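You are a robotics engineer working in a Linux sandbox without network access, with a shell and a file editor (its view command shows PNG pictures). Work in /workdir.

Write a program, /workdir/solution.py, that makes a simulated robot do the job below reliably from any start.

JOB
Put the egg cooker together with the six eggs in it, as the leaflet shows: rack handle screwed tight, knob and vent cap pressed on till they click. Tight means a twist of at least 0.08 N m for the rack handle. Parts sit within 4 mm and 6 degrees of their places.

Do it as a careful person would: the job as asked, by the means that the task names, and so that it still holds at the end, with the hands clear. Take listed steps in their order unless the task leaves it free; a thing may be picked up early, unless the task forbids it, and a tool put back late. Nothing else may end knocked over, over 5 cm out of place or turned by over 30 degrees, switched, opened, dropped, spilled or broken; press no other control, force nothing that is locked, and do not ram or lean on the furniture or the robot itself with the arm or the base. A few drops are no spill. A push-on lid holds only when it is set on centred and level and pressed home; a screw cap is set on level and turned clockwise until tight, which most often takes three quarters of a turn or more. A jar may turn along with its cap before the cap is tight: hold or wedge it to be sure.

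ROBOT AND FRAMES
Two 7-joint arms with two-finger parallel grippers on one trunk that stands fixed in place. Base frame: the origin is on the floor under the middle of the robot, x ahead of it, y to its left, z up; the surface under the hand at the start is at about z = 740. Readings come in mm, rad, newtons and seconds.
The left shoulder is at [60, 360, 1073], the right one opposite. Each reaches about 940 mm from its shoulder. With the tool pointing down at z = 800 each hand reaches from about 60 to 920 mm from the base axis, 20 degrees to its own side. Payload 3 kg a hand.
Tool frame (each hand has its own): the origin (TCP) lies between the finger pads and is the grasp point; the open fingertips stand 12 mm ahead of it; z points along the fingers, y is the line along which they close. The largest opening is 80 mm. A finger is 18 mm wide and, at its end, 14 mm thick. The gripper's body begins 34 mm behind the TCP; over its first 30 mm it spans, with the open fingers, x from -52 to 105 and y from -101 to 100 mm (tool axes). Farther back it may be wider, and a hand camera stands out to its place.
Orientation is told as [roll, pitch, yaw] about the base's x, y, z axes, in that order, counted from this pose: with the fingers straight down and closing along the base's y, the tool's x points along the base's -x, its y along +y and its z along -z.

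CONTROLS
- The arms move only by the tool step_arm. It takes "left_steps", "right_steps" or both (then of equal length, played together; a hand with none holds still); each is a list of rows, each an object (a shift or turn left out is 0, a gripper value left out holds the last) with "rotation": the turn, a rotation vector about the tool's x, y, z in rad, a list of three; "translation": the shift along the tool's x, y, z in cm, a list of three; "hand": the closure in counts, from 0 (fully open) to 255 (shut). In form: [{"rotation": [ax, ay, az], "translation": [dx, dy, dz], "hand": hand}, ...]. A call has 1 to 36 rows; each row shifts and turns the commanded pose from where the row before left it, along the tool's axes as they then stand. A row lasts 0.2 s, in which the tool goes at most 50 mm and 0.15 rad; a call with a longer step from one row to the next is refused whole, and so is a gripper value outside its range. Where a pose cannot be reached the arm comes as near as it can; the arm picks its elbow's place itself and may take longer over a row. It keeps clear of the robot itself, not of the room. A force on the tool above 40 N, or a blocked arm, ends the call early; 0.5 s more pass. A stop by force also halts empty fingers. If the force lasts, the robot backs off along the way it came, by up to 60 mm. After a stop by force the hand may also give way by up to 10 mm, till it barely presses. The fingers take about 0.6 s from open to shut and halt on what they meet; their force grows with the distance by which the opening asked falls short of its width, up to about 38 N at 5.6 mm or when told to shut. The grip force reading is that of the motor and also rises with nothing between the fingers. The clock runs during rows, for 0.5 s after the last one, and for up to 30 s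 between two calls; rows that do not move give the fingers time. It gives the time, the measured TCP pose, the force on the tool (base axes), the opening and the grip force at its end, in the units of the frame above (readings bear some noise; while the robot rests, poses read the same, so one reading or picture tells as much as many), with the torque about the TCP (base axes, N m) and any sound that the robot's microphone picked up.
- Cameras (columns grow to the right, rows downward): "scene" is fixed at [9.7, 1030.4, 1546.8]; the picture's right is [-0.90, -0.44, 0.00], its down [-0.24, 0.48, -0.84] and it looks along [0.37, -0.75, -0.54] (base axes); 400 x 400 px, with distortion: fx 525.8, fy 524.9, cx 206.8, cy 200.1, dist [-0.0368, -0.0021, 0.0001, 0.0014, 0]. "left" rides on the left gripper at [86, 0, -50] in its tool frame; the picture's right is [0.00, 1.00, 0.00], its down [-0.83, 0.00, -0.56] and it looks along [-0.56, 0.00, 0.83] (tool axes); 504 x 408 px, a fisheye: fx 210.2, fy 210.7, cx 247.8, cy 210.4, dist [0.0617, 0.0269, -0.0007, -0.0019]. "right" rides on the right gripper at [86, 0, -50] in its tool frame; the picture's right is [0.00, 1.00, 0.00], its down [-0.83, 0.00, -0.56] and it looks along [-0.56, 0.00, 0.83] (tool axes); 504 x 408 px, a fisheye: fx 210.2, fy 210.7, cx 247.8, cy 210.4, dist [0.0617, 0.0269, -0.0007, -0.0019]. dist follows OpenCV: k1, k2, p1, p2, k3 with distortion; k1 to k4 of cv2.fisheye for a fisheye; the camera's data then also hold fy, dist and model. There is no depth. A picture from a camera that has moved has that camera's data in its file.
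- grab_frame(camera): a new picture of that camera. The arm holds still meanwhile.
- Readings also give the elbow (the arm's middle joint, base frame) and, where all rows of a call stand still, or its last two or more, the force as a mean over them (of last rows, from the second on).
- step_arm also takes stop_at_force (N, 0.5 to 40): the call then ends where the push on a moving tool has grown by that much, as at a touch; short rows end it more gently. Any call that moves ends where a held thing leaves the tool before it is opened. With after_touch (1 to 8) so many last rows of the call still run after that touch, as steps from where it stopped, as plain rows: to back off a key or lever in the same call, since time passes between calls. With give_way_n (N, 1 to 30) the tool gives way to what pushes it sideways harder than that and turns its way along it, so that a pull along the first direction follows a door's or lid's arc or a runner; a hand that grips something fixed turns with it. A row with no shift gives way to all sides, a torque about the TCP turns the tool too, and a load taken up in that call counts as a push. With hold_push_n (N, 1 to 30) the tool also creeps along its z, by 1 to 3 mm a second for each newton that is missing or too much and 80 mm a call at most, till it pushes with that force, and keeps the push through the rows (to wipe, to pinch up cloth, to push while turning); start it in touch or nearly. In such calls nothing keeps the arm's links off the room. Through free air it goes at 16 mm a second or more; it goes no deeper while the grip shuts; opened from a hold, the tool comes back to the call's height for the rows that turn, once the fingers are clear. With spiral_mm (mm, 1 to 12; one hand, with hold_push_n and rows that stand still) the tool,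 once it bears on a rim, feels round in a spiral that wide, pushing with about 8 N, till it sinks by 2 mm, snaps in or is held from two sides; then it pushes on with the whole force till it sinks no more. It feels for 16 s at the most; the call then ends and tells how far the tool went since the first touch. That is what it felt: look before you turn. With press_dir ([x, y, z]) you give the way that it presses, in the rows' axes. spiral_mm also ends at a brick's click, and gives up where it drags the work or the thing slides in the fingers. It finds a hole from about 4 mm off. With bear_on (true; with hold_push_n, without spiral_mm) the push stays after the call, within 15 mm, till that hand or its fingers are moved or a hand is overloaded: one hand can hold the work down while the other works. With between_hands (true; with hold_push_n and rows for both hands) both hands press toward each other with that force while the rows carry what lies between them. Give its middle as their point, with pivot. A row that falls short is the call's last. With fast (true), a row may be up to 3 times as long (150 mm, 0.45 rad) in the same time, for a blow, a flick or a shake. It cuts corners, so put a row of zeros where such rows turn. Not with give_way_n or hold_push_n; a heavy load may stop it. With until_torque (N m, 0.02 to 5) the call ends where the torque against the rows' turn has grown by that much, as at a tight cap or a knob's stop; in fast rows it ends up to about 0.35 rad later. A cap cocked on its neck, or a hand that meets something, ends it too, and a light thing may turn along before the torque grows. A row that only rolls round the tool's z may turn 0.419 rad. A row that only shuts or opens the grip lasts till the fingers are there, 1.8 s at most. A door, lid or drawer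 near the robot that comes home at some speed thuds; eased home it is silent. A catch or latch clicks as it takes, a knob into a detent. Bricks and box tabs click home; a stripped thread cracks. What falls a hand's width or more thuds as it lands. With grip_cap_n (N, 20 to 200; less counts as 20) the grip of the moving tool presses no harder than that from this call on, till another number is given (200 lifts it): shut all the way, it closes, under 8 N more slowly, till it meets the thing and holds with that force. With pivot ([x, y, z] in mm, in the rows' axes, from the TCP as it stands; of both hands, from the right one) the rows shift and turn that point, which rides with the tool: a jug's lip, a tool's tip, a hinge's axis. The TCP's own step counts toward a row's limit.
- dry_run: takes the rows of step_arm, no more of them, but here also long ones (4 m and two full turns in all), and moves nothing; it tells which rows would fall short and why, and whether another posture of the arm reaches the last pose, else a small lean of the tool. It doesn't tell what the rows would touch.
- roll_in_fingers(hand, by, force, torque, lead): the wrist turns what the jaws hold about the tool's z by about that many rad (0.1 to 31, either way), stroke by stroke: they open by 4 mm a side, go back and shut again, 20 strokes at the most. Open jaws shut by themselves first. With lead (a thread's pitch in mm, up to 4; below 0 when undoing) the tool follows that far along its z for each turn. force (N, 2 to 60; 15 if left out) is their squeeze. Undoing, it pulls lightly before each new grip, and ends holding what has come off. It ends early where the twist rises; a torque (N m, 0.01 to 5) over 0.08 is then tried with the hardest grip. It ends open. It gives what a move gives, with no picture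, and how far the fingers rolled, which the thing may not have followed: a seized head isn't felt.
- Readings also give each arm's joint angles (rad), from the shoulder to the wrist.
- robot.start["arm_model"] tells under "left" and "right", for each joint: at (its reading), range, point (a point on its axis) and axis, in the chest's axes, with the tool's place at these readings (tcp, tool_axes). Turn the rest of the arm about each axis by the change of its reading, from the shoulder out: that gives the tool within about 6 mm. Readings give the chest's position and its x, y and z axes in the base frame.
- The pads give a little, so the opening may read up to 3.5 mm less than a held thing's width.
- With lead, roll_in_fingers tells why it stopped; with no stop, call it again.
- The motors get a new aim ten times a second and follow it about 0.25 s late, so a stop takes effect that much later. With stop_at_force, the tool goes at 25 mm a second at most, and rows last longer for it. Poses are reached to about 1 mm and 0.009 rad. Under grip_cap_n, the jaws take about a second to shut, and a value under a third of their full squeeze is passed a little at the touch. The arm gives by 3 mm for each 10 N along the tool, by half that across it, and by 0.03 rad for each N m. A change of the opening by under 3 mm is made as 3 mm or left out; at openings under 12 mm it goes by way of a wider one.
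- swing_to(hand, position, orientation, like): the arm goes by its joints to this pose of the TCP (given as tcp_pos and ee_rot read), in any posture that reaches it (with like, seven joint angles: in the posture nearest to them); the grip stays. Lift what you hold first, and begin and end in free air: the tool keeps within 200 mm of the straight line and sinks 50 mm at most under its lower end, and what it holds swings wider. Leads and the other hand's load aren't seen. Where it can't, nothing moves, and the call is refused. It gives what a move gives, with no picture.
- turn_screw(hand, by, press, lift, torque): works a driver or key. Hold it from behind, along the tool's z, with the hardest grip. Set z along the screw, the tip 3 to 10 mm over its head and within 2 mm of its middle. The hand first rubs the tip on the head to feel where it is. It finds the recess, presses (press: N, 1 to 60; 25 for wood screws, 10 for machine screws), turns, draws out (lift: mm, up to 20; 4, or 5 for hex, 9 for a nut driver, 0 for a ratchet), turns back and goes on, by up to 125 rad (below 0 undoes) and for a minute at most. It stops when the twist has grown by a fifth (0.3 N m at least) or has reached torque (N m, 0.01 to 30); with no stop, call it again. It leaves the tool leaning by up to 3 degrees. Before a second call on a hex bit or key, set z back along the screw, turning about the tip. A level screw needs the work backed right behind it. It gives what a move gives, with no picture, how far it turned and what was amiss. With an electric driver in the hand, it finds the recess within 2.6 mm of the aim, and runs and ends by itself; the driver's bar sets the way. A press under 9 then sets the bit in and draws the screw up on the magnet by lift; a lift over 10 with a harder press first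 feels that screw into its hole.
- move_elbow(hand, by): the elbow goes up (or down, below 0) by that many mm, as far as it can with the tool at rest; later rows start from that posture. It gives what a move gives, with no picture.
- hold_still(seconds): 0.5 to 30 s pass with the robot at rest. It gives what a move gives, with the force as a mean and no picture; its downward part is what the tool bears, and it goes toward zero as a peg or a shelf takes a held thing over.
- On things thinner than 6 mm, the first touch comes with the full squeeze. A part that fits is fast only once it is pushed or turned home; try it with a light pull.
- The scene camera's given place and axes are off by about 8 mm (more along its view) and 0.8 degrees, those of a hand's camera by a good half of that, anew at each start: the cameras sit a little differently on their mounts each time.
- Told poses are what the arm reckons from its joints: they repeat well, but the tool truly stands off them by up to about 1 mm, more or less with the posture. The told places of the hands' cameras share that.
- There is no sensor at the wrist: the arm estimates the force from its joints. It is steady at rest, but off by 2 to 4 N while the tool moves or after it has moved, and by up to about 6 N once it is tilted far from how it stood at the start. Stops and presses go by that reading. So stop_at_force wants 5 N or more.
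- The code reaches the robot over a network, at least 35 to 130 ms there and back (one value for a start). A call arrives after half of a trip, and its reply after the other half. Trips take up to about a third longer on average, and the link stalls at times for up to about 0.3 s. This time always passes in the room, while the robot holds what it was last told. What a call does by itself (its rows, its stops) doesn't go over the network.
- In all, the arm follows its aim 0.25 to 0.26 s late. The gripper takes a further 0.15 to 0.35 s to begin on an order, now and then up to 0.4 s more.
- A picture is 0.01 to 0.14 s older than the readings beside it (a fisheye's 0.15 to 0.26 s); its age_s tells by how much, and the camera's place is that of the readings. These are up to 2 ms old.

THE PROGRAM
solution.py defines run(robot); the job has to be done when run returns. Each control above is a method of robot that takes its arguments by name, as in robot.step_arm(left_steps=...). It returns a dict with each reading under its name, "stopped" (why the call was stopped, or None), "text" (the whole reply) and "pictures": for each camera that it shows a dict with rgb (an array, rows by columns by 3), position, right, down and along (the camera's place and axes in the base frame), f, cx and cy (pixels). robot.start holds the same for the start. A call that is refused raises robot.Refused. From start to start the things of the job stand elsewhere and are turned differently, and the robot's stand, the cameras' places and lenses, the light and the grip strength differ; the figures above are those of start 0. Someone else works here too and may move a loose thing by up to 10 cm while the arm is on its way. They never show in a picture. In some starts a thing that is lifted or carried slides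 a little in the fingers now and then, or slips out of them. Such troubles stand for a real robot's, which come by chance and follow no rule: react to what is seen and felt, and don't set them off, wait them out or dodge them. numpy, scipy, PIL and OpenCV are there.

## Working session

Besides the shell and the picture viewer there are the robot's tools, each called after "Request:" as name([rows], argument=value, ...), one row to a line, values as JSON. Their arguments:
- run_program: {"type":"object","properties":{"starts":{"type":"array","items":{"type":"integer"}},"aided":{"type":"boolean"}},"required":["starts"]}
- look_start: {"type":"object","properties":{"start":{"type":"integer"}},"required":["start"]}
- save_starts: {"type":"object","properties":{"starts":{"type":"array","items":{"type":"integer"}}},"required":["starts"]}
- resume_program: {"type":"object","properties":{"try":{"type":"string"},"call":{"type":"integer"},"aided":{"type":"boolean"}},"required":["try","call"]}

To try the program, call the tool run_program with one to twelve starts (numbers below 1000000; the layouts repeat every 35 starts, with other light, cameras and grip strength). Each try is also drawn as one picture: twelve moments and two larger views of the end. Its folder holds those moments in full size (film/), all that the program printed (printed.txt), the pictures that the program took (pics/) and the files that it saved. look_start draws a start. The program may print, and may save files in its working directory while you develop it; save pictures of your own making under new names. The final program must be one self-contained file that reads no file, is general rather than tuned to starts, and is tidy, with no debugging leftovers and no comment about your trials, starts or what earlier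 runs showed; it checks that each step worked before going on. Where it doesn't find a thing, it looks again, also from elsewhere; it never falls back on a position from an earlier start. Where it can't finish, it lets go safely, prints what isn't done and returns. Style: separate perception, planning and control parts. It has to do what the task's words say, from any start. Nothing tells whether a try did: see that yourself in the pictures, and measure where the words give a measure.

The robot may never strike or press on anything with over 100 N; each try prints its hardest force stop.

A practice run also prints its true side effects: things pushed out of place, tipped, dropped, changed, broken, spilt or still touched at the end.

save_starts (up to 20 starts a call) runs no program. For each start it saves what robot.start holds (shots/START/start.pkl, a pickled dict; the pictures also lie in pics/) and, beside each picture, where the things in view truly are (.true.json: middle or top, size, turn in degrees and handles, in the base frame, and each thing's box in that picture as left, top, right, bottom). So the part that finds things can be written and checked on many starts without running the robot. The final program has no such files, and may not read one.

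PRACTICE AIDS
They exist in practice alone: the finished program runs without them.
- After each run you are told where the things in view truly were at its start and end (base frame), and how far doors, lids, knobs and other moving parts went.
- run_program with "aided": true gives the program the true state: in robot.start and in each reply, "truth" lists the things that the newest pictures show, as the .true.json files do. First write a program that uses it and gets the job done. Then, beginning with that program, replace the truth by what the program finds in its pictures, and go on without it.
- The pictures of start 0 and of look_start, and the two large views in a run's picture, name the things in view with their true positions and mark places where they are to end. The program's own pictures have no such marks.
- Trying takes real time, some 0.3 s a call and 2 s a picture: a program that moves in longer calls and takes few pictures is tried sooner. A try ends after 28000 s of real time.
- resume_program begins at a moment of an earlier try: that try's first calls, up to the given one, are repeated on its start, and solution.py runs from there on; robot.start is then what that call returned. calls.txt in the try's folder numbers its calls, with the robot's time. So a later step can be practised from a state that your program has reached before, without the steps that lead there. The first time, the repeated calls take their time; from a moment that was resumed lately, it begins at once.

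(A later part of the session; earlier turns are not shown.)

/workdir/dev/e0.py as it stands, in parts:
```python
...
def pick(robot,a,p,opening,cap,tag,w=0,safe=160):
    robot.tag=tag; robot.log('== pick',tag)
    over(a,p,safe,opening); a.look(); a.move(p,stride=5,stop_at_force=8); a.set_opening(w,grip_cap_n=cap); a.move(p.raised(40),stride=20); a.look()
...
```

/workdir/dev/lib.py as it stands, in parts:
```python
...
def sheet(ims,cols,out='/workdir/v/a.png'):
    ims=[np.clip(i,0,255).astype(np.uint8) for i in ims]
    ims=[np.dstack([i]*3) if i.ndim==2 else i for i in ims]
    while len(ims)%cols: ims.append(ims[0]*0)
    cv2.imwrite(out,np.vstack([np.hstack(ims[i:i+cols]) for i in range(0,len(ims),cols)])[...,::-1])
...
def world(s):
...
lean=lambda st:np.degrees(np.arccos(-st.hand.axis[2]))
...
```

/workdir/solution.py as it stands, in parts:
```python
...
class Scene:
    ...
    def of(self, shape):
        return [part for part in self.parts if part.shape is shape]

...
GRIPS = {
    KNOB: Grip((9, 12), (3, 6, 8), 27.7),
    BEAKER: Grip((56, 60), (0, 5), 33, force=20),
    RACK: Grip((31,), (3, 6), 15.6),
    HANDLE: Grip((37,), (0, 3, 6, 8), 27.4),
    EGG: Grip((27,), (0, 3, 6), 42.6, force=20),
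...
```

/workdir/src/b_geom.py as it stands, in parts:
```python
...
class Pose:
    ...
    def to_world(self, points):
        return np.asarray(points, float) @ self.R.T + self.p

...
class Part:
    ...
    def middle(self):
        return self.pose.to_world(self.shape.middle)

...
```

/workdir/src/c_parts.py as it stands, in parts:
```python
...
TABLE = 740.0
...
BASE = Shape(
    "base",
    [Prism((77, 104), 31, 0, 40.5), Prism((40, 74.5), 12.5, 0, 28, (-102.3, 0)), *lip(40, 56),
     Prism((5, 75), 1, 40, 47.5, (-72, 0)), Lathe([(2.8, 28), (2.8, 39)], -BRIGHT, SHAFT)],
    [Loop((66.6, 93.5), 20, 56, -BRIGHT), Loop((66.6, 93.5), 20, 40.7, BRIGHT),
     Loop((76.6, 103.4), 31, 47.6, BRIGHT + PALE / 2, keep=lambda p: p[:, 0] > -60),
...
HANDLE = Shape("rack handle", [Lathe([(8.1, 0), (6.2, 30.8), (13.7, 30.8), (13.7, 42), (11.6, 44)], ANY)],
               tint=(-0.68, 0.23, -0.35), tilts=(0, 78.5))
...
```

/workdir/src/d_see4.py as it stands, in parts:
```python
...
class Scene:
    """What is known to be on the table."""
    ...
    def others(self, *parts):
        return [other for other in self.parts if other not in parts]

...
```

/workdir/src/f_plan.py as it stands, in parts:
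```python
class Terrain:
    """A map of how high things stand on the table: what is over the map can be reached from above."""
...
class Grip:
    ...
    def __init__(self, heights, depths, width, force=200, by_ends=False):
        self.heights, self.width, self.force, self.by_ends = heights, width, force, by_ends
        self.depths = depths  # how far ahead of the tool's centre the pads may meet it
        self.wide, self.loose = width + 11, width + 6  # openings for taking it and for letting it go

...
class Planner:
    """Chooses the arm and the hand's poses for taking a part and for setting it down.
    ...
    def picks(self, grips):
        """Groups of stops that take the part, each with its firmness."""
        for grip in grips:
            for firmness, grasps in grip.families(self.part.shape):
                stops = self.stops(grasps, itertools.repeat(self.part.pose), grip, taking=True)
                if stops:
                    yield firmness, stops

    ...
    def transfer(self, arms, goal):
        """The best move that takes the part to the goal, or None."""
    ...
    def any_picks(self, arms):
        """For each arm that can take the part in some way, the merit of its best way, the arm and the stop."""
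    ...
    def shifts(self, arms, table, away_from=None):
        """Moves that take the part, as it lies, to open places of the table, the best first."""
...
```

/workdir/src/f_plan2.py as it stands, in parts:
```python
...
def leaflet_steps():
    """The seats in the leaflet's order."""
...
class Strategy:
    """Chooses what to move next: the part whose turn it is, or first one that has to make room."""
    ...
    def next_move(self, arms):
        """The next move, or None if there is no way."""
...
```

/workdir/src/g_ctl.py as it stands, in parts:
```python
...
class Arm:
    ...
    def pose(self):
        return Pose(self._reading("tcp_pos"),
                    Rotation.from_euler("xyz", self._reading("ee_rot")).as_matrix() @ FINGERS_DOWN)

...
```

```bash
cd /workdir; cat dev/lib.py dev/t3.py dev/dbg.py dev/mk.sh dev/t.py dev/eggs.py dev/sh.py
```

```text
import glob,pickle,sys,time,os
for f in sorted(glob.glob('/workdir/src/[a-h]*_*.py')): exec(compile(open(f).read(),f,'exec'))
np.set_printoptions(precision=2,suppress=True,linewidth=170)
log=lambda *a:None
SURV={int(d.split('start')[1]):d for d in glob.glob('/workdir/runs/009_*')+glob.glob('/workdir/runs/010_*')}
SURV.update({int(d.split('start')[1]):d for d in glob.glob('/workdir/runs/013_*') if int(d.split('start')[1]) not in SURV})
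def load(d):
    sh=pickle.load(open(d+'/shots.pkl','rb')); M={'left':Mount(),'right':Mount()}
    V=[View(p,Pose(p['tcp'],Rotation.from_euler('xyz',p['ee']).as_matrix()@FINGERS_DOWN),p['width'],M[p['cam']]) for p in sh]
    T={}
    for p in sh:
        for t in p.get('truth') or []: T[(t['name'],tuple(t['centre']))]=t
    return V,M,list(T.values()),sh
def sheet(ims,cols,out='/workdir/v/a.png'):
    ims=[np.clip(i,0,255).astype(np.uint8) for i in ims]
    ims=[np.dstack([i]*3) if i.ndim==2 else i for i in ims]
    while len(ims)%cols: ims.append(ims[0]*0)
    cv2.imwrite(out,np.vstack([np.hstack(ims[i:i+cols]) for i in range(0,len(ims),cols)])[...,::-1])
def resting(shape,tilt):
    R=turn([0,tilt,0]); pts=(shape.skin-shape.middle)@R.T
    return Pose(-R@shape.middle-UP*pts[:,2].min(),R)
def true_parts(T):
    P=[]
    for t in T:
        n=t['name']; x,y,z=t['centre']; yaw=np.radians(t['yaw']+90)
        S={'egg cooker base':BASE,'egg rack':RACK,'upper tier':TIER,'cooker lid':LID,'poaching cup':CUP,'water beaker':BEAKER,'fresh egg':EGG,'rack handle':HANDLE}.get(n)
        if S is None or t['tilt']>5: continue
        p=Pose.flat(x,y,t['foot_top_z'][0],yaw)
        if S is BASE: p=p@Pose([32.5,0,0])
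        P.append(Part(S,p))
    return P
SH={s.name:s for s in (BASE,RACK,TIER,LID,CUP,KNOB,CAP,BEAKER,EGG,HANDLE,LEAFLET)}
def calibrated(s):
    V,M,T,sh=load(SURV[s]); V=V[:10]; ps,ms,vs=pickle.load(open('/workdir/dev/cal.pkl','rb'))[s]
    for c in M: M[c].error=ms[c].copy()
    for v,e in zip(V,vs): v.error=e.copy()
    learn_table_tint(V[:5]); learn_table_tint(V[5:])
    return V,M,T,sh,[Part(SH[n],Pose(p,R)) for n,p,R in ps]
class A: 
    def __init__(s,side,st): s.side=side; s.kinematics=Kinematics(side,st)
def world(s):
    V,M,T,sh,P=calibrated(s); st=pickle.load(open(f'/workdir/shots/{s}/start.pkl','rb')); arms={A('left',st):0,A('right',st):0}
    f='/workdir/dev/clut%d.pkl'%s
    if not os.path.exists(f):
        cells=np.dstack(np.mgrid[0:800:2,0:1000:2])*1.5+Terrain.CORNER; pickle.dump(map_table(V,P,cells),open(f,'wb'))
    bare,cl=(np.kron(m,np.ones((2,2),bool)) for m in pickle.load(open(f,'rb')))
    by=lambda S:[p for p in P if p.shape is S]; B=by(BASE)[0].pose
    steps=[(by(KNOB)[0],[*SHAFT,29]),(by(BEAKER)[0],[*WELL,14]),(by(RACK)[0],[0,0,40]),(by(HANDLE)[0],[0,0,90])]
    steps+=[(e,[*h,45.5]) for e,h in zip(by(EGG),EGG_HOLES)]+[(by(TIER)[0],[0,0,47.6])]+[(c,[*h,122.6]) for c,h in zip(by(CUP),CUP_HOLES)]+[(by(LID)[0],[0,0,135.6]),(by(CAP)[0],[0,0,206])]
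    return P,bare,cl,arms,[(p,B@Pose(g)) for p,g in steps]
lean=lambda st:np.degrees(np.arccos(-st.hand.axis[2]))
def brief(r): return 'NONE' if r is None else '%s c%.0f/%.0f l%.0f/%.0f'%(r[1].side[0],r[2].clearance,r[3].clearance,lean(r[2]),lean(r[3]))
def locs(d):
    """Recorded locate calls of a run: (views, part, others, record, shot)."""
    V,M,T,sh=load(d); out=[]
    for L in pickle.load(open(d+'/locs.pkl','rb')):
        vs=[]
        for i,e,t in L['views']:
            v=V[i]; v.mount=Mount(); v.mount.error=e; v.mount.table_tint=t; vs.append(v)
        P=[Part(SH[n],Pose(p,R)) for n,p,R in L['parts']]; p=P[L['i']]
        out.append((vs,p,[q for q in P if q is not p],L,sh[L['views'][-1][0]]))
    return out
def draw(v,parts,others=(),half=70,k=3,centre=None,gain=True):
    c=v.project(parts[0].middle if centre is None else centre); M=np.float32([[k,0,k*(half-c[0])],[0,k,k*(half-c[1])]])
    im=cv2.warpAffine(v.image,M,(2*half*k,2*half*k),flags=cv2.INTER_CUBIC)
    if gain: im=255*(im.clip(0)/max(np.percentile(im,97),40))**0.8
    im=np.ascontiguousarray(im.clip(0,255).astype(np.uint8))
    for p in parts:
        m=EdgeMatch(v,p,others,2)
        if m.count:
            for q,w,s in zip(m.pixels,m.weights(1.5),m.share): cv2.circle(im,tuple(np.round((q-c+half)*k).astype(int)),1,(0,255,0) if w>0.4*s else (255,0,0),-1)
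    return im
exec(open('/workdir/dev/lib.py').read())
def br(m): return 'NONE' if m is None else '%s c%.1f/%.1f l%.0f/%.0f'%(m.arm.side[0],m.pick.clearance,m.place.clearance,lean(m.pick),lean(m.place))
for s in eval(sys.argv[1]):
    P,bare,cl,arms,steps=world(s); sc=Scene(); sc.parts=P; sc.table=bare; sc.clutter=cl; t0=time.time(); o=[]
    def do(m,why):
        o.append('%s %s%s %s %s->%s'%(why,m.part.shape.name[-6:],'E' if m.pick.grip.by_ends else '',br(m),m.part.middle[:2].round(),m.place.part_pose.to_world(m.part.shape.middle).round())); m.part.pose=m.place.part_pose
    for p,goal in steps:
        m=keep_within_reach(sc,Part(p.shape,goal),arms)
        if m: do(m,'keep')
        r=Planner(p,sc.others(p),cl).transfer(arms,goal)
        if r is None or not r.roomy:
            o.append('['+p.shape.name[-6:]+' '+br(r)+']')
            m=make_room(sc,p,goal,arms)
            if m: do(m,'room'); o.append('=> '+br(Planner(p,sc.others(p),cl).transfer(arms,goal)))
            else: o.append('NO ROOM')
        p.pose=goal if p.shape is not HANDLE else goal.raised(-9); p.on=True
    print(s,'%.0fs'%(time.time()-t0),' '.join(o),flush=True)

import pickle as _pk, time as _tm
class Spy:
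    """Logs each call and keeps each picture."""
    def __init__(s,robot):
        s._r=robot; s.start=robot.start; s.Refused=robot.Refused; s.f=open('log.txt','w'); s.n=0; s.shots=[]; s.last=dict(robot.start); s.tag=''
    def log(s,*a): print(*a,file=s.f,flush=True)
    def __getattr__(s,name):
        def f(**k):
            s.n+=1
            try: r=getattr(s._r,name)(**k)
            except Exception as e:
                s.log('#%d'%s.n,name,'EXC',e); raise
            if name=='grab_frame':
                c=k['camera']; p=dict(r['pictures'][c]); p.update(cam=c,tag=s.tag,call=s.n,truth=r.get('truth'),t=s.last['time_s'])
                if c!='scene': p.update(tcp=s.last[c+'_tcp_pos'],ee=s.last[c+'_ee_rot'],width=s.last[c+'_width'],joints=s.last[c+'_joint angles'])
                s.shots.append(p); s.log('#%d'%s.n,'shot',len(s.shots)-1,c,s.tag)
            elif name=='dry_run': s.log('#%d'%s.n,'dry',r['text'])
            else:
                s.last=r; h=k.get('hand') or ('left' if 'left_steps' in k else 'right' if 'right_steps' in k else getattr(s,'h','left')); s.h=h
                o={a:b for a,b in k.items() if not a.endswith('_steps') and a!='hand'}
                ex=[(a,b) for a,b in r.items() if a not in ('text','truth','pictures','stopped','time_s','arm_model') and not a.startswith(('left_','right_','chest')) and 'joints allow' not in a and not a.startswith('stopped in')]
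                s.log('#%d'%s.n,name[:4],h[0],len(k.get(h+'_steps',[])),o or '','t%.1f'%r['time_s'],r[h+'_tcp_pos'],[round(float(np.degrees(a)),1) for a in r[h+'_ee_rot']],'F',r[h+'_ft_force'],'w',r[h+'_width'],'g',r[h+'_gripper_force'],(r['stopped'] or '').replace('; the commanded pose now lies on the row\'s line, as far along as the tool got','').replace('the force on the tool changed by as much as was asked','touch'),ex or '')
            return r
        return f
    def save(s): _pk.dump(s.shots,open('shots.pkl','wb'))

_SPY=None; _LOCS=[]
_vi=View.__init__
def _vinit(s,*a):
    _vi(s,*a); s.idx=len(_SPY.shots)-1
View.__init__=_vinit
_loc=Scene.locate
def _locate(s,views,part,*a,**k):
    _LOCS.append(dict(views=[(v.idx,v.mount.error.copy(),v.mount.table_tint.copy()) for v in views],parts=[(p.shape.name,p.pose.p,p.pose.R) for p in s.parts],i=s.parts.index(part),a=a,k=k))
    return _loc(s,views,part,*a,**k)
Scene.locate=_locate
def log(*a):
    if _SPY: _SPY.log('>',*a)
_run=run
def run(robot):
    global _SPY
    np.set_printoptions(precision=2,suppress=True,linewidth=200,legacy='1.25')
    _SPY=Spy(robot)
    try: _run(_SPY)
    except Exception:
        import traceback; _SPY.log(traceback.format_exc()); print(traceback.format_exc()[-300:])
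    finally: _SPY.save(); _pk.dump(_LOCS,open('locs.pkl','wb'))
#!/bin/bash
# mk.sh extra files -> solution.py
cd /workdir; cat src/[a-h]_*.py "$@" > solution.py; python3 -c "import ast;ast.parse(open('solution.py').read())"
exec(open('/workdir/dev/lib.py').read())
res={}; L=[]
log=lambda *a:L.append(a)
for s in sorted(SURV)[int(sys.argv[1])::2]:
    V,M,T,sh=load(SURV[s]); V=V[:10]; t=time.time(); L.clear(); sc=Scene(); sc.calibrate(V); n=len(sc.parts); sc.add_leaflet(V); sc.complete(V,0.2); P=sc.parts
    T=list({(t_['name'],tuple(t_['centre'])):t_ for p in sh[:10] for t_ in p['truth']}.values())
    fit(V,P,[on_table(p.shape,2) for p in P],spans=(2,2),calibrate=True)
    err=[(t_['name'][-4:],round(float(min(np.linalg.norm(p.middle-t_['centre']) for p in P)),1)) for t_ in T if 'base' not in t_['name']]
    ez=[round(min(P,key=lambda p:np.linalg.norm(p.middle-t_['centre'])).middle[2]-t_['centre'][2],1) for t_ in T if 'fresh' in t_['name']]
    print(s,'%.0fs'%(time.time()-t),n,'leaf',[(float(a),b[:2]) for a,b in L[0][1][:1]],' '.join('%s%.2f%s'%(l[1][-3:],l[2],'L'*bool(l[4]>.1)) for l in L[1:] if l[2]<.6 or l[4]>.1),[e for e in err if e[1]>2.5],'ez',np.array(ez),flush=True)
    res[s]=([(p.shape.name,p.pose.p,p.pose.R) for p in P],{c:m.error for c,m in M.items()},[v.error for v in V])
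pickle.dump(res,open('/tmp/res%s.pkl'%sys.argv[1],'wb'))
import pickle,glob,re,sys,numpy as np
for d in sorted(glob.glob(sys.argv[1])):
    S=pickle.load(open(d+'/shots.pkl','rb')); L=open(d+'/log.txt').read().split('> plan ')
    for b in L:
        if not b.startswith('egg') or 'touch' not in b: continue
        sh=[int(x) for x in re.findall(r'shot (\d+)',b)]; tl=[l for l in b.split('\n') if 'stop_at_force\': 5' in l][-1]
        tcp=np.array(eval(re.search(r't[\d.]+ (\[.*?\])',tl).group(1))); o=[]
        for i in sh:
            T=[t for t in S[i]['truth'] if 'fresh' in t['name']]; t=min(T,key=lambda t:np.linalg.norm(np.array(t['centre'])-S[i]['tcp']))
            o.append((t['tilt'],[round(float(x)) for x in np.array(t['centre'])-(S[i]['tcp'] if i!=sh[-1] else tcp)]))
        print(d[-7:],o[1:],re.findall(r'locate egg \S+ (\[.*?\])',b)[1],'touch',re.findall(r'> +touch (.*)',b)[-1],re.search(r'F \[.*?\]',tl).group(0))
import sys; sys.path.insert(0,'/workdir/dev')
from cam import *
# sh.py run scale cols idx-range [crop]
run,s,cols=sys.argv[1],float(sys.argv[2]),int(sys.argv[3])
C=shots(run); idx=eval('['+sys.argv[4]+']'); idx=[j for i in idx for j in (i if isinstance(i,range) else [i])]
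cr=list(map(int,sys.argv[5].split(','))) if len(sys.argv)>5 else [0,0,504,408]
ims=[]
for i in idx:
    c=C[i]; im=np.zeros((408,504,3),np.uint8); im[:c.rgb.shape[0],:c.rgb.shape[1]]=c.rgb
    im=cv2.resize(im[cr[1]:cr[3],cr[0]:cr[2]].copy(),None,fx=s,fy=s,interpolation=cv2.INTER_CUBIC if s>1 else cv2.INTER_AREA); cv2.putText(im,'%d %s'%(i,c.p['tag']),(5,16),0,.5,(255,255,0),1); ims.append(im)
while len(ims)%cols: ims.append(ims[0]*0)
save('/workdir/v/a.png',np.vstack([np.hstack(ims[i:i+cols]) for i in range(0,len(ims),cols)]))
print(len(C))
```

```bash
cd /workdir; cat > dev/t3.py <<'EOF'
exec(open('/workdir/dev/lib.py').read())
def br(m): return 'NONE' if m is None else '%s c%.1f/%.1f l%.0f/%.0f'%(m.arm.side[0],m.pick.clearance,m.place.clearance,lean(m.pick),lean(m.place))
for s in eval(sys.argv[1]):
    P,bare,cl,arms,steps=world(s); sc=Scene(); sc.parts=P; sc.table=bare; sc.clutter=cl; t0=time.time(); o=[]
    seats=leaflet_steps(); seats[0].part=sc.of(BASE)[0]; st=Strategy(sc,seats); last=None; tm=0
    while not all(x.part for x in seats):
        t1=time.time(); m=st.next_move({a:1.0*(a is last) for a in arms}); tm=max(tm,time.time()-t1)
        if m is None: o.append('STUCK at '+next(x for x in seats if not x.part).shape.name); break
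        last=m.arm
        if m.seat:
            if m.clearance<3: o.append('['+m.part.shape.name[-6:]+' '+br(m)+']')
            m.part.pose=m.seat.goal; m.seat.part=m.part; m.part.on=m.seat.on.part
        else:
            o.append('%s%s %s %s->%s;'%(m.part.shape.name[-6:],'E' if m.pick.grip.by_ends else '',br(m),m.part.middle[:2].round(),m.place.part_pose.to_world(m.part.shape.middle).round())); m.part.pose=m.place.part_pose
    print(s,'%.0fs max %.0fs'%(time.time()-t0,tm),' '.join(o),flush=True)
EOF
export OMP_NUM_THREADS=1; (timeout 560 python3 dev/t3.py "[0,3,6,8,13,1,5,11]" > /tmp/a.txt 2>&1 &) ; timeout 560 python3 dev/t3.py "[4,7,9,14,19,2,10,12]" > /tmp/b.txt 2>&1; sleep 15; cat /tmp/a.txt /tmp/b.txt
```

```text
0 8s max 5s STUCK at rack handle
3 20s max 6s egg l c4.5/18.0 l0/0 [ 449. -230.]->[445. 195. 768.];
6 26s max 6s ng cup r c18.0/9.0 l30/30 [859.  -2.]->[ 775. -450.  756.]; ng cup r c18.0/18.0 l20/20 [ 867. -136.]->[610. 255. 756.];
8 28s max 8s ng cup l c18.0/4.5 l20/20 [854.  63.]->[ 655. -120.  756.];
13 20s max 6s egg r c6.0/18.0 l0/0 [ 530. -332.]->[445.  90. 768.];
1 18s max 5s 
5 20s max 7s 
11 21s max 7s 
4 19s max 5s egg l c9.0/18.0 l0/0 [ 404. -291.]->[385. 165. 768.];
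7 23s max 10s ng cup l c12.0/12.0 l0/0 [716.  59.]->[ 430. -180.  756.];
9 23s max 4s ng cup r c9.0/18.0 l30/30 [849. -74.]->[ 490. -120.  756.]; ng cup l c12.0/18.0 l0/0 [761.  30.]->[ 490. -225.  756.];
14 19s max 6s ng cup l c12.0/18.0 l10/10 [718.  70.]->[385. 195. 756.];
19 18s max 6s 
2 18s max 5s 
10 19s max 6s 
12 17s max 5s 
```

```bash
cd /workdir; cat > dev/t9.py <<'EOF'
exec(open('/workdir/dev/lib.py').read())
def br(m): return 'NONE' if m is None else '%s c%.1f/%.1f l%.0f/%.0f'%(m.arm.side[0],m.pick.clearance,m.place.clearance,lean(m.pick),lean(m.place))
ims=[]
for s in eval(sys.argv[1]):
    P,bare,cl,arms,steps=world(s); sc=Scene(); sc.parts=P; sc.table=bare; sc.clutter=cl
    seats=leaflet_steps(); seats[0].part=sc.of(BASE)[0]
    for x in seats[1:4]:
        p=sc.of(x.shape)[0]; p.pose=x.goal; x.part=p; p.on=x.on.part
    h=sc.of(HANDLE)[0]; pl=Planner(h,sc.others(h),cl)
    print(s,h.middle,h.pose.axis,br(pl.transfer(arms,seats[4].goal)),'nocl',br(Planner(h,sc.others(h),None).transfer(arms,seats[4].goal)))
    for name,g in (('side',GRIPS),('end',END_GRIPS)):
        st=[x for f,ss in pl.picks([g[HANDLE]]) for x in ss]; print('  ',name,len(st),sorted({x.clearance for x in st}))
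    print('  any',[(round(v,1),a.side,x.clearance,x.grip.by_ends,round(lean(x))) for v,a,x in pl.any_picks(arms)])
    print('  shifts',[(br(m),m.place.part_pose.p.round()) for m in pl.shifts(arms,bare)])
    T=Terrain(P,cl); H=np.clip((T.heights-TABLE)*3+60*(T.heights>0),0,255); H[~bare&(H==0)]=25
    c=((h.middle[:2]-Terrain.CORNER)/1.5).astype(int); H=np.pad(H,150)[c[0]:c[0]+300,c[1]:c[1]+300][::-1,::-1]
    ims.append(H)
sheet(ims,4)
EOF
OMP_NUM_THREADS=1 python3 dev/t9.py "[0,3,4,13]"
```

```text
0 [ 379.75 -185.98  752.32] [ 0.97 -0.13  0.2 ] NONE nocl NONE
   side 0 []
   end 5 [np.float64(1.5), np.float64(4.5), np.float64(9.0)]
  any [(np.float64(3.1), 'right', np.float64(9.0), True, 2), (np.float64(-3.3), 'left', np.float64(1.5), True, 20)]
  shifts []
3 [ 502.66 -148.29  752.32] [-0.94  0.27  0.2 ] NONE nocl NONE
   side 0 []
   end 6 [np.float64(1.5), np.float64(4.5), np.float64(6.0), np.float64(9.0)]
  any [(np.float64(3.3), 'left', np.float64(9.0), True, 2), (np.float64(1.3), 'right', np.float64(4.5), True, 2)]
  shifts []
4 [ 441.69 -206.76  752.32] [-0.93  0.32  0.2 ] NONE nocl NONE
   side 0 []
   end 7 [np.float64(1.5), np.float64(4.5), np.float64(6.0), np.float64(9.0)]
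  any [(np.float64(3.4), 'right', np.float64(9.0), True, 2), (np.float64(3.2), 'left', np.float64(9.0), True, 2)]
  shifts []
13 [ 525.12 -253.89  752.32] [ 0.91 -0.37  0.2 ] NONE nocl NONE
   side 0 []
   end 5 [np.float64(1.5), np.float64(4.5), np.float64(9.0)]
  any [(np.float64(2.0), 'left', np.float64(9.0), True, 2), (np.float64(-2.4), 'right', np.float64(1.5), True, 2)]
  shifts []
```

View /workdir/v/a.png

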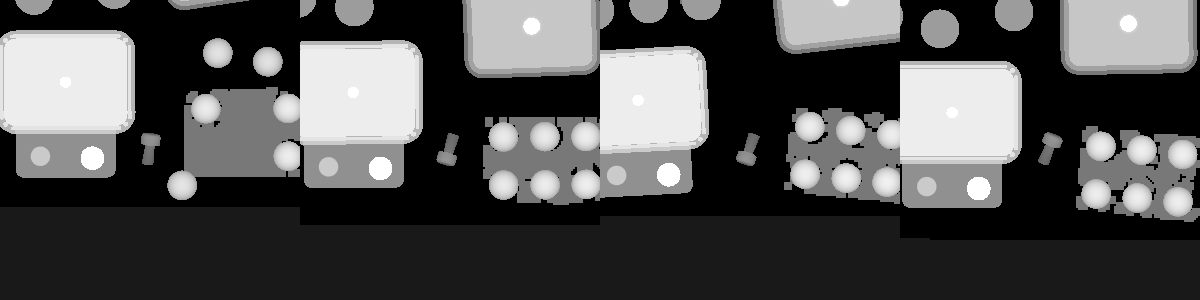

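```bash
cd /workdir; python3 - <<'EOF'
p='src/f_plan.py'; s=open(p).read()
s=s.replace("self.wide, self.loose = width + 11, width + 6  # openings for taking it and for letting it go","self.wide = width + 11  # the opening for taking it\n        self.loose = self.wide if by_ends else width + 6  # and for letting it go")
open(p,'w').write(s)
EOF
export OMP_NUM_THREADS=1; (timeout 560 python3 dev/t3.py "[0,3]" > /tmp/a.txt 2>&1 &) ; timeout 560 python3 dev/t3.py "[4,13]" > /tmp/b.txt 2>&1; sleep 8; cat /tmp/a.txt /tmp/b.txt
```

```text
0 19s max 5s handleE r c9.0/18.0 l2/2 [ 380. -186.]->[355. 135. 752.];
3 18s max 6s handleE l c9.0/18.0 l2/2 [ 503. -148.]->[430. 180. 752.];
4 17s max 5s handleE l c9.0/18.0 l2/2 [ 442. -207.]->[400. 165. 752.];
13 19s max 6s handleE l c9.0/18.0 l2/2 [ 525. -254.]->[460.  90. 752.];
```

```bash
cd /workdir; dev/mk.sh dev/dbg.py
```

```text
(no output)
```

Request:
run_program(starts=[0,1,6,11,19], aided=true)

```text
start 0: the program ran to its end; ended at 662 s after 328 calls; force stops 0; side effects: none; picture: runs/013_start0/film.png
truly, at the start (base frame, mm): egg cooker base middle [447.0, -60.0, 768.0], turned -90.0 degrees; egg rack middle [400.0, 242.0, 765.0], turned -32.0 degrees; fresh egg middle [523.0, -288.0, 768.0], turned -126.0 degrees; fresh egg middle [440.0, -270.0, 772.0], turned -90.0 degrees; fresh egg middle [325.0, -234.0, 768.0], turned 74.0 degrees; fresh egg middle [510.0, -363.0, 768.0], turned -99.0 degrees; fresh egg middle [368.0, -394.0, 772.0], turned -90.0 degrees; fresh egg middle [440.0, -394.0, 772.0], turned -90.0 degrees; upper tier middle [647.0, 210.0, 799.0], turned 172.0 degrees; poaching cup middle [699.0, 73.0, 756.0], turned 172.0 degrees; poaching cup middle [611.0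, -12.0, 756.0], turned -67.0 degrees; poaching cup middle [619.0, -133.0, 756.0], turned -97.0 degrees; poaching cup middle [731.0, -86.0, 756.0], turned 23.0 degrees; cooker lid middle [675.0, -305.0, 778.0], turned -81.0 degrees; water beaker middle [441.0, -202.0, 773.0], turned -85.0 degrees; rack handle middle [379.0, -185.0, 752.0], turned 109.0 degrees
truly, at the end (base frame, mm): egg cooker base middle [449.0, -61.0, 768.0], turned -90.0 degrees; egg rack middle [481.0, -62.0, 805.0], turned -89.0 degrees; fresh egg middle [516.0, -61.0, 813.0], turned -165.0 degrees; fresh egg middle [447.0, -122.0, 813.0], turned -99.0 degrees; fresh egg middle [518.0, -121.0, 813.0], turned 15.0 degrees; fresh egg middle [447.0, -62.0, 812.0], turned 62.0 degrees; fresh egg middle [445.0, -2.0, 813.0], turned -19.0 degrees; fresh egg middle [515.0, -1.0, 812.0], turned 31.0 degrees; upper tier middle [483.0, -61.0, 847.0], turned 90.0 degrees; poaching cup middle [516.0, -112.0, 878.0], turned 167.0 degrees; poaching cup middle [451.0, -12.0, 878.0], turned -98.0 degrees; poaching cup middle [449.0, -111.0, 878.0], turned -60.0 degrees; poaching cup middle [515.0, -11.0, 878.0], turned 32.0 degrees; cooker lid middle [484.0, -61.0, 914.0], turned -90.0 degrees; water beaker middle [367.0, -102.0, 787.0], turned -125.0 degrees; steam vent cap middle [484.0, -61.0, 954.0], turned -179.0 degrees

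start 1: the program ran to its end; ended at 624 s after 301 calls; force stops 0; side effects: none; picture: runs/013_start1/film.png
truly, at the start (base frame, mm): egg cooker base middle [397.0, 91.0, 768.0], turned -90.0 degrees; egg rack middle [357.0, 372.0, 765.0], turned -30.0 degrees; fresh egg middle [318.0, -119.0, 772.0], turned -90.0 degrees; fresh egg middle [390.0, -119.0, 772.0], turned -90.0 degrees; fresh egg middle [359.0, -309.0, 768.0], turned -91.0 degrees; fresh egg middle [390.0, -181.0, 772.0], turned -90.0 degrees; fresh egg middle [247.0, -286.0, 768.0], turned 109.0 degrees; fresh egg middle [390.0, -243.0, 772.0], turned -90.0 degrees; upper tier middle [597.0, 366.0, 799.0], turned 67.0 degrees; poaching cup middle [565.0, 182.0, 756.0], turned -99.0 degrees; poaching cup middle [592.0, 96.0, 756.0], turned -95.0 degrees; poaching cup middle [646.0, -79.0, 756.0], turned -179.0 degrees; poaching cup middle [600.0, 8.0, 756.0], turned 152.0 degrees; cooker lid middle [585.0, -231.0, 778.0], turned -3.0 degrees; water beaker middle [450.0, -87.0, 773.0], turned -85.0 degrees; rack handle middle [307.0, -52.0, 762.0], turned -104.0 degrees
truly, at the end (base frame, mm): egg cooker base middle [396.0, 90.0, 768.0], turned -90.0 degrees; egg rack middle [429.0, 92.0, 805.0], turned -90.0 degrees; fresh egg middle [464.0, 33.0, 812.0], turned -121.0 degrees; fresh egg middle [464.0, 152.0, 813.0], turned -98.0 degrees; fresh egg middle [394.0, 92.0, 813.0], turned -161.0 degrees; fresh egg middle [394.0, 32.0, 812.0], turned -120.0 degrees; fresh egg middle [464.0, 92.0, 813.0], turned -131.0 degrees; fresh egg middle [394.0, 152.0, 813.0], turned -131.0 degrees; upper tier middle [429.0, 90.0, 847.0], turned 91.0 degrees; poaching cup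 middle [462.0, 42.0, 878.0], turned -136.0 degrees; poaching cup middle [461.0, 141.0, 878.0], turned -88.0 degrees; poaching cup middle [396.0, 39.0, 878.0], turned 160.0 degrees; poaching cup middle [394.0, 138.0, 878.0], turned 157.0 degrees; cooker lid middle [428.0, 91.0, 914.0], turned 91.0 degrees; water beaker middle [315.0, 49.0, 787.0], turned -86.0 degrees; steam vent cap middle [428.0, 91.0, 954.0], turned -108.0 degrees

start 6: the program ran to its end; ended at 851 s after 382 calls; force stops 0; side effects: none; picture: runs/013_start6/film.png
truly, at the start (base frame, mm): egg cooker base middle [590.0, 10.0, 768.0], turned -80.0 degrees; egg rack middle [573.0, 253.0, 765.0], turned -83.0 degrees; fresh egg middle [489.0, -167.0, 768.0], turned 63.0 degrees; fresh egg middle [605.0, -222.0, 772.0], turned -89.0 degrees; fresh egg middle [534.0, -285.0, 772.0], turned -89.0 degrees; fresh egg middle [555.0, -156.0, 768.0], turned 179.0 degrees; fresh egg middle [535.0, -347.0, 772.0], turned -89.0 degrees; fresh egg middle [607.0, -346.0, 772.0], turned -89.0 degrees; upper tier middle [777.0, 251.0, 799.0], turned -8.0 degrees; poaching cup middle [859.0, -2.0, 756.0], turned 125.0 degrees; poaching cup middle [771.0, 7.0, 756.0], turned -95.0 degrees; poaching cup middle [770.0, -102.0, 756.0], turned -66.0 degrees; poaching cup middle [867.0, -135.0, 756.0], turned -1.0 degrees; cooker lid middle [737.0, -272.0, 778.0], turned -88.0 degrees; water beaker middle [627.0, -147.0, 773.0], turned -90.0 degrees; rack handle middle [462.0, -247.0, 752.0], turned 155.0 degrees
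truly, at the end (base frame, mm): egg cooker base middle [588.0, 8.0, 768.0], turned -79.0 degrees; egg rack middle [620.0, 16.0, 805.0], turned -79.0 degrees; fresh egg middle [654.0, 22.0, 813.0], turned 95.0 degrees; fresh egg middle [665.0, -37.0, 812.0], turned -18.0 degrees; fresh egg middle [585.0, 9.0, 812.0], turned 101.0 degrees; fresh egg middle [574.0, 68.0, 813.0], turned -129.0 degrees; fresh egg middle [596.0, -50.0, 813.0], turned -147.0 degrees; upper tier middle [621.0, 14.0, 847.0], turned -79.0 degrees; poaching cup middle [664.0, -29.0, 878.0], turned 66.0 degrees; poaching cup middle [599.0, -42.0, 878.0], turned -92.0 degrees; poaching cup middle [644.0, 71.0, 878.0], turned -75.0 degrees; poaching cup middle [581.0, 58.0, 878.0], turned 161.0 degrees; cooker lid middle [622.0, 15.0, 914.0], turned -79.0 degrees; water beaker middle [515.0, -46.0, 787.0], turned -89.0 degrees; steam vent cap middle [622.0, 15.0, 954.0], turned 22.0 degrees; timer knob middle [503.0, 30.0, 779.0], turned -31.0 degrees

start 11: the program ran to its end; ended at 744 s after 320 calls; force stops 0; side effects: none; picture: runs/013_start11/film.png
truly, at the start (base frame, mm): egg cooker base middle [548.0, 40.0, 768.0], turned -90.0 degrees; egg rack middle [509.0, 314.0, 765.0], turned -11.0 degrees; fresh egg middle [399.0, -146.0, 768.0], turned -13.0 degrees; fresh egg middle [544.0, -179.0, 772.0], turned -86.0 degrees; fresh egg middle [477.0, -246.0, 772.0], turned -86.0 degrees; fresh egg middle [549.0, -241.0, 772.0], turned -86.0 degrees; fresh egg middle [416.0, -304.0, 768.0], turned -173.0 degrees; fresh egg middle [553.0, -302.0, 772.0], turned -86.0 degrees; upper tier middle [753.0, 292.0, 799.0], turned -101.0 degrees; poaching cup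 middle [727.0, 113.0, 756.0], turned -92.0 degrees; poaching cup middle [836.0, -210.0, 756.0], turned -157.0 degrees; poaching cup middle [817.0, 48.0, 756.0], turned -81.0 degrees; poaching cup middle [836.0, -90.0, 756.0], turned -89.0 degrees; cooker lid middle [687.0, -222.0, 778.0], turned -88.0 degrees; water beaker middle [698.0, 35.0, 773.0], turned 178.0 degrees; rack handle middle [495.0, -105.0, 762.0], turned -94.0 degrees
truly, at the end (base frame, mm): egg cooker base middle [547.0, 39.0, 768.0], turned -89.0 degrees; egg rack middle [577.0, 40.0, 805.0], turned -89.0 degrees; fresh egg middle [612.0, 40.0, 813.0], turned 59.0 degrees; fresh egg middle [613.0, -20.0, 813.0], turned -136.0 degrees; fresh egg middle [543.0, -20.0, 813.0], turned -101.0 degrees; fresh egg middle [612.0, 100.0, 813.0], turned -116.0 degrees; fresh egg middle [543.0, 39.0, 812.0], turned -178.0 degrees; fresh egg middle [542.0, 99.0, 813.0], turned -27.0 degrees; upper tier middle [580.0, 39.0, 847.0], turned -89.0 degrees; poaching cup middle [547.0, 88.0, 878.0], turned -74.0 degrees; poaching cup middle [549.0, -13.0, 878.0], turned -155.0 degrees; poaching cup middle [612.0, 89.0, 878.0], turned 1.0 degrees; poaching cup middle [614.0, -11.0, 878.0], turned -49.0 degrees; cooker lid middle [581.0, 37.0, 914.0], turned -89.0 degrees; water beaker middle [466.0, -3.0, 787.0], turned 178.0 degrees; steam vent cap middle [581.0, 37.0, 954.0], turned -88.0 degrees

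start 19: the program ran to its end; ended at 699 s after 340 calls; force stops 0; side effects: none; picture: runs/013_start19/film.png
truly, at the start (base frame, mm): egg cooker base middle [427.0, -7.0, 768.0], turned -94.0 degrees; egg rack middle [395.0, 244.0, 765.0], turned -171.0 degrees; fresh egg middle [368.0, -220.0, 772.0], turned -90.0 degrees; fresh egg middle [440.0, -220.0, 772.0], turned -90.0 degrees; fresh egg middle [368.0, -282.0, 772.0], turned -90.0 degrees; fresh egg middle [440.0, -282.0, 772.0], turned -90.0 degrees; fresh egg middle [368.0, -344.0, 772.0], turned -90.0 degrees; fresh egg middle [465.0, -431.0, 761.0], turned 5.0 degrees; upper tier middle [592.0, 240.0, 799.0], turned -92.0 degrees; poaching cup middle [719.0, 262.0, 756.0], turned -91.0 degrees; poaching cup middle [604.0, 89.0, 756.0], turned -87.0 degrees; poaching cup middle [602.0, -36.0, 756.0], turned -82.0 degrees; poaching cup middle [702.0, -85.0, 756.0], turned -32.0 degrees; cooker lid middle [644.0, -269.0, 778.0], turned -65.0 degrees; water beaker middle [482.0, -162.0, 773.0], turned -90.0 degrees; rack handle middle [318.0, -160.0, 752.0], turned -89.0 degrees
truly, at the end (base frame, mm): egg cooker base middle [427.0, -8.0, 768.0], turned -94.0 degrees; egg rack middle [459.0, -11.0, 805.0], turned -93.0 degrees; fresh egg middle [493.0, -13.0, 813.0], turned -132.0 degrees; fresh egg middle [423.0, -9.0, 813.0], turned 36.0 degrees; fresh egg middle [427.0, 51.0, 813.0], turned -23.0 degrees; fresh egg middle [420.0, -69.0, 813.0], turned -102.0 degrees; fresh egg middle [490.0, -73.0, 813.0], turned -120.0 degrees; upper tier middle [458.0, -11.0, 847.0], turned -94.0 degrees; poaching cup middle [488.0, -63.0, 878.0], turned -88.0 degrees;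 poaching cup middle [494.0, 36.0, 878.0], turned -82.0 degrees; poaching cup middle [430.0, 42.0, 878.0], turned -81.0 degrees; poaching cup middle [422.0, -59.0, 878.0], turned -35.0 degrees; cooker lid middle [457.0, -10.0, 914.0], turned -94.0 degrees; water beaker middle [342.0, -42.0, 787.0], turned -124.0 degrees; steam vent cap middle [457.0, -10.0, 954.0], turned 118.0 degrees; timer knob middle [351.0, 36.0, 779.0], turned -108.0 degrees
```

```bash
cd /workdir; for d in runs/013_*; do echo == $d; grep -E "TROUBLE|SHIFT|replanned|carrier|roll |pressed|Traceback" $d/log.txt | cut -c1-170; cat $d/printed.txt | tail -5; grep SEATED $d/log.txt | awk '{$1="";$2="";print}' | sed 's/poaching //; s/ q3 / q/' | tr -s ' ' | tr '\n' ';'; echo; done
```

```text
== runs/013_start0
>   pressed True [ 1.9 -0.7 -0.6]
> plan rack handle SHIFT right 12.9 [(9.0, array([ 380., -187.,  758.]), 10, 84), (18.0, array([355., 134., 758.]), 10, 84)]
>   pressed False [1.5 1.3 0.5]
#112 roll r 0 {'by': 28, 'force': 15, 'torque': 0.15, 'lead': 1.0} t288.9 [480.7, -60.9, 858.8] [-0.6, 0.6, -41.7] F [-1.5, 0.5, -1.3] w 41.8 g 0.1 the twist at the wrist
>   roll 18.012 True [480.7 -60.9 858.8] None
>   pressed True [1.2 0.8 0.6]
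 timer knob True [ 1.3 -0.8 -0.4] 1.6 q0.417; water beaker True [-1. 0.1 0.2] 0.3 q0.929; rack True [ 0. -0.4 -0.3] 0.2 q0.021; rack handle True [ 2.5 2.3 -2.2] 2.1 q-0.058; egg True [ 0.6 0. -1.04] 0.7 q-0.403; egg True [ 0.6 0.4 -2.54] 2.3 q0.087; egg True [ 0.3 -0.9 -1.04] 1.2 q0.567; egg True [ 0.5 -1.1 -1.24] 3.1 q0.511; egg True [-0. 0.2 -1.24] 3.4 q0.396; egg True [ 0.6 0.8 -1.74] 1.9 q0.463; upper tier True [-0. -0.7 0.3] 0.2 q0.672; cup True [ 0.8 -0.4 0.1] 0.6 q0.438; cup True [-0. -0.1 -0.2] 0.4 q0.304; cup True [-0.9 0.2 -0.3] 0.9 q0.628; cup True [ 1.7 -1. -0.4] 2.0 q0.705; lid True [-0.7 0.1 -0.6] 0.3 q0.297; vent cap True [ 0.9 0.1 -0.35] 0.2 q0.415;
== runs/013_start1
>   pressed True [0.  1.4 0.2]
>   pressed False [1.1 1.5 3.5]
#90 roll l 0 {'by': 28, 'force': 15, 'torque': 0.15, 'lead': 1.0} t255.3 [427.8, 90.8, 859.1] [-0.8, -0.5, 147.9] F [-1.6, -0.2, -0.7] w 41.6 g 0.1 the twist at the wrist
>   roll 18.186 True [427.8  90.8 859.1] None
>   pressed True [-2.   0.6  0.1]
 timer knob True [-1. -0.8 -0.3] 2.3 q0.449; water beaker True [-0.2 -0.3 0. ] 0.3 q0.489; rack True [-0.1 0.5 -0.6] 0.2 q0.339; rack handle True [1. 1.3 3.2] 0.6 q0.382; egg True [ 0.5 0. -0.84] 1.1 q1.197; egg True [ 0. -0.4 -0.24] 1.8 q0.452; egg True [ 0.1 -0.8 -2.14] 3.0 q0.574; egg True [ 0.1 -0.2 -1.34] 3.9 q0.586; egg True [-0. -2. -0.74] 1.8 q0.426; egg True [-0.1 -1.4 -1.24] 1.6 q0.393; upper tier True [-0. 0.1 1.1] 0.2 q0.391; cup True [0.9 1.6 0.3] 0.8 q0.496; cup True [0.4 0.2 0.3] 0.7 q0.62; cup True [-0. 0.2 0.1] 0.6 q0.707; cup True [ 0.3 -1.9 -0.3] 0.6 q0.766; lid True [-0.5 -1. -0.2] 0.4 q0.456; vent cap True [ 1.7 -0.4 1.15] 0.3 q0.353;
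== runs/013_start11
>   pressed True [-1.5 -1.7 -0.9]
>   carrier not seen
>   pressed False [ 0.3 -0.6  3.3]
#93 roll l 0 {'by': 28, 'force': 15, 'torque': 0.15, 'lead': 1.0} t263.6 [578.3, 41.1, 858.8] [0.1, 0.1, 103.1] F [-0.1, 0.2, -0.7] w 41.5 g 0.1  [('fingers rolled', 18.8
>   roll 18.85 False [578.3  41.1 858.8] None
#94 roll l 0 {'by': 28, 'force': 15, 'torque': 0.15, 'lead': 1.0} t284.3 [578.6, 41.3, 858.9] [-0.6, 0.0, -83.4] F [-0.7, 0.8, 0.3] w 41.8 g 0.1 the twist at the wrist ro
>   roll 0.035 True [578.6  41.3 858.9] None
#95 roll l 0 {'by': -6, 'force': 15, 'torque': 0.3, 'lead': -1.0} t311.0 [579.4, 41.0, 862.6] [0.6, 0.1, 80.5] F [-0.3, 0.4, 0.0] w 41.8 g 0.0  [('fingers rolled', -6.004
#96 roll l 0 {'by': 28, 'force': 15, 'torque': 0.15, 'lead': 1.0} t339.0 [578.2, 39.8, 862.1] [-0.4, 0.3, -37.2] F [-0.4, 1.8, -0.4] w 42.2 g 0.1 the twist at the wrist r
>   roll 6.021 True [578.2  39.8 862.1] None
> TROUBLE the poaching cup isn't where it was
> plan poaching cup SHIFT right 8.5 [(18.0, array([834., -18., 773.]), 20, 41), (4.5, array([462., 253., 773.]), 20, 131)]
>   pressed True [ 0.6 -0.5 -1.2]
 timer knob True [-1.4 -1.4 -0.5] 1.0 q0.314; water beaker True [ 0.3 -0.7 -0.2] 0.1 q0.513; rack True [ 0.3 0.2 -1.9] 0.2 q0.309; rack handle True [ 0.1 -0.5 3.4] 0.3 q0.436; egg True [ 0.2 -0.7 -0.94] 0.1 q0.049; egg True [ 2.3 -0.7 -1.04] 1.3 q-0.169; egg True [-0.4 -1.3 -0.04] 2.4 q0.391; egg True [ 0.1 -1. -0.34] 2.5 q0.298; egg True [ 0.4 -1.6 -1.24] 1.5 q0.284; egg True [ 0.4 1.8 -1.44] 1.3 q0.504; upper tier True [ 0.1 -0.3 0.1] 0.2 q0.232; cup True [-0.5 0.7 -0.3] 0.5 q0.609; cup True [-0.2 0.4 0.1] 0.7 q0.396; cup True [-0.5 0.3 -0.9] 0.4 q0.134; cup True [-0.8 -0.7 -0.3] 0.6 q0.113; lid True [-0.5 -0.2 0. ] 0.2 q0.138; vent cap True [ 1.2 -1.1 -0.55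] 0.6 q0.079;
== runs/013_start19
>   pressed True [-2.2  1.6  0.8]
>   pressed False [ 0.1 -0.4  3.1]
#93 roll r 0 {'by': 28, 'force': 15, 'torque': 0.15, 'lead': 1.0} t260.0 [457.9, -10.7, 861.1] [0.0, 0.2, -35.5] F [-0.8, -0.5, 2.2] w 42.2 g 0.1 the twist at the wrist r
>   roll 18.012 True [457.9 -10.7 861.1] None
> plan egg SHIFT right 12.9 [(6.0, array([ 466., -432.,  760.]), 2, 1), (18.0, array([355., 210., 762.]), 2, 1)]
> TROUBLE the vent cap isn't where it was
>   replanned 4.5
>   pressed True [ 0.1  2.  -0.7]
 timer knob True [-2.2 1.3 0.5] 2.9 q0.534; water beaker True [-0.3 0.3 -0.1] 0.6 q0.534; rack True [ 0.9 0.1 -0.5] 0.3 q0.826; rack handle True [0.4 0.7 3.4] 1.0 q0.225; egg True [-0.1 0. 0.66] 0.3 q-0.735; egg False [-0.5 -0.5 -0.74] 0.2 q-0.723; egg True [-0.3 -1.4 -1.24] 3.4 q-0.635; egg True [ 0. -1.1 -0.94] 4.2 q-0.654; egg True [-0.4 1.7 -1.94] 0.7 q0.422; egg True [-0.3 0.5 -2.24] 0.9 q-0.466; upper tier True [ 0.2 -0.5 0. ] 0.3 q0.421; cup True [ 1.1 0.6 -0.5] 0.8 q0.372; cup True [ 0.2 -0.2 -0.4] 0.6 q0.363; cup True [ 0.9 -0.3 -0.2] 0.8 q-0.496; cup True [ 0.5 1.3 -0.1] 0.7 q-0.201; lid True [0. 1.4 0.6] 1.9 q0.106; vent cap True [-0.4 1.6 -0.95] 1.6 q-0.197;
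== runs/013_start6
> plan poaching cup SHIFT right 9.8 [(18.0, array([854.,  -3., 773.]), 30, 190), (12.0, array([ 772., -447.,  773.]), 30, 130)]
>   pressed True [-3.4 -2.  -0.8]
>   pressed False [1.8 0.8 3.9]
> TROUBLE the rack handle doesn't sit right
>   carrier not seen
>   pressed False [-0.5 -2.8  5.1]
#142 roll r 0 {'by': 28, 'force': 15, 'torque': 0.15, 'lead': 1.0} t341.0 [620.2, 15.0, 858.2] [0.0, 0.4, -92.1] F [0.7, -1.2, -0.3] w 42.0 g 0.0  [('fingers rolled', 18.
>   roll 18.675 False [620.2  15.  858.2] None
#143 roll r 0 {'by': 28, 'force': 15, 'torque': 0.15, 'lead': 1.0} t362.6 [620.0, 14.5, 858.7] [0.3, 0.2, 77.2] F [0.5, 0.4, -0.7] w 42.0 g 0.1 the twist at the wrist ros
>   roll 0.035 True [620.   14.5 858.7] None
#144 roll r 0 {'by': -6, 'force': 15, 'torque': 0.3, 'lead': -1.0} t389.9 [620.9, 14.1, 860.8] [0.1, -0.3, -119.3] F [1.9, -0.5, 0.7] w 42.2 g 0.1  [('fingers rolled', -6
#145 roll r 0 {'by': 28, 'force': 15, 'torque': 0.15, 'lead': 1.0} t418.8 [621.0, 14.1, 859.8] [0.2, 0.3, 120.7] F [1.6, -0.1, -0.2] w 42.7 g 0.1 the twist at the wrist r
>   roll 6.109 True [621.   14.1 859.8] None
>   replanned None
> TROUBLE the poaching cup can't be set down as it lies in the fingers
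>   carrier not seen
>   pressed True [ 0.   2.9 -0.1]
 timer knob True [-1.9 -2. 2.3] 0.7 q-0.295; water beaker True [-0.9 0.7 0.2] 0.8 q-0.483; rack True [ 0.2 -0.4 -0.5] 0.1 q0.148; rack handle True [2. 1.3 5.9] 1.4 q-0.431; rack handle True [-0.1 -1.3 4.4] 0.4 q-0.162; egg False [ 1. 0.4 -0.64] 0.1 q0.194; egg True [ 0.2 -0.1 -1.34] 0.8 q0.45; egg True [ 0.3 0.9 -1.34] 2.3 q0.471; egg True [ 0.1 -1. -0.64] 3.4 q0.023; egg True [0.3 1.1 0.16] 1.4 q0.438; egg True [ 1.7 -1.3 -0.34] 1.6 q0.099; upper tier True [-0. -0.5 0.8] 0.2 q0.62; cup True [ 0.6 -0.9 0.4] 0.6 q-0.099; cup True [ 0.5 0.8 -0.3] 0.6 q-0.019; cup True [-0. -0.6 0. ] 0.6 q0.663; cup True [ 2. 1.4 -0.4] 2.6 q0.408; lid True [ 0.1 1. -0.5] 0.7 q-0.105; vent cap True [ 0.2 2.3 -0.05] 0.9 q0.068;
```

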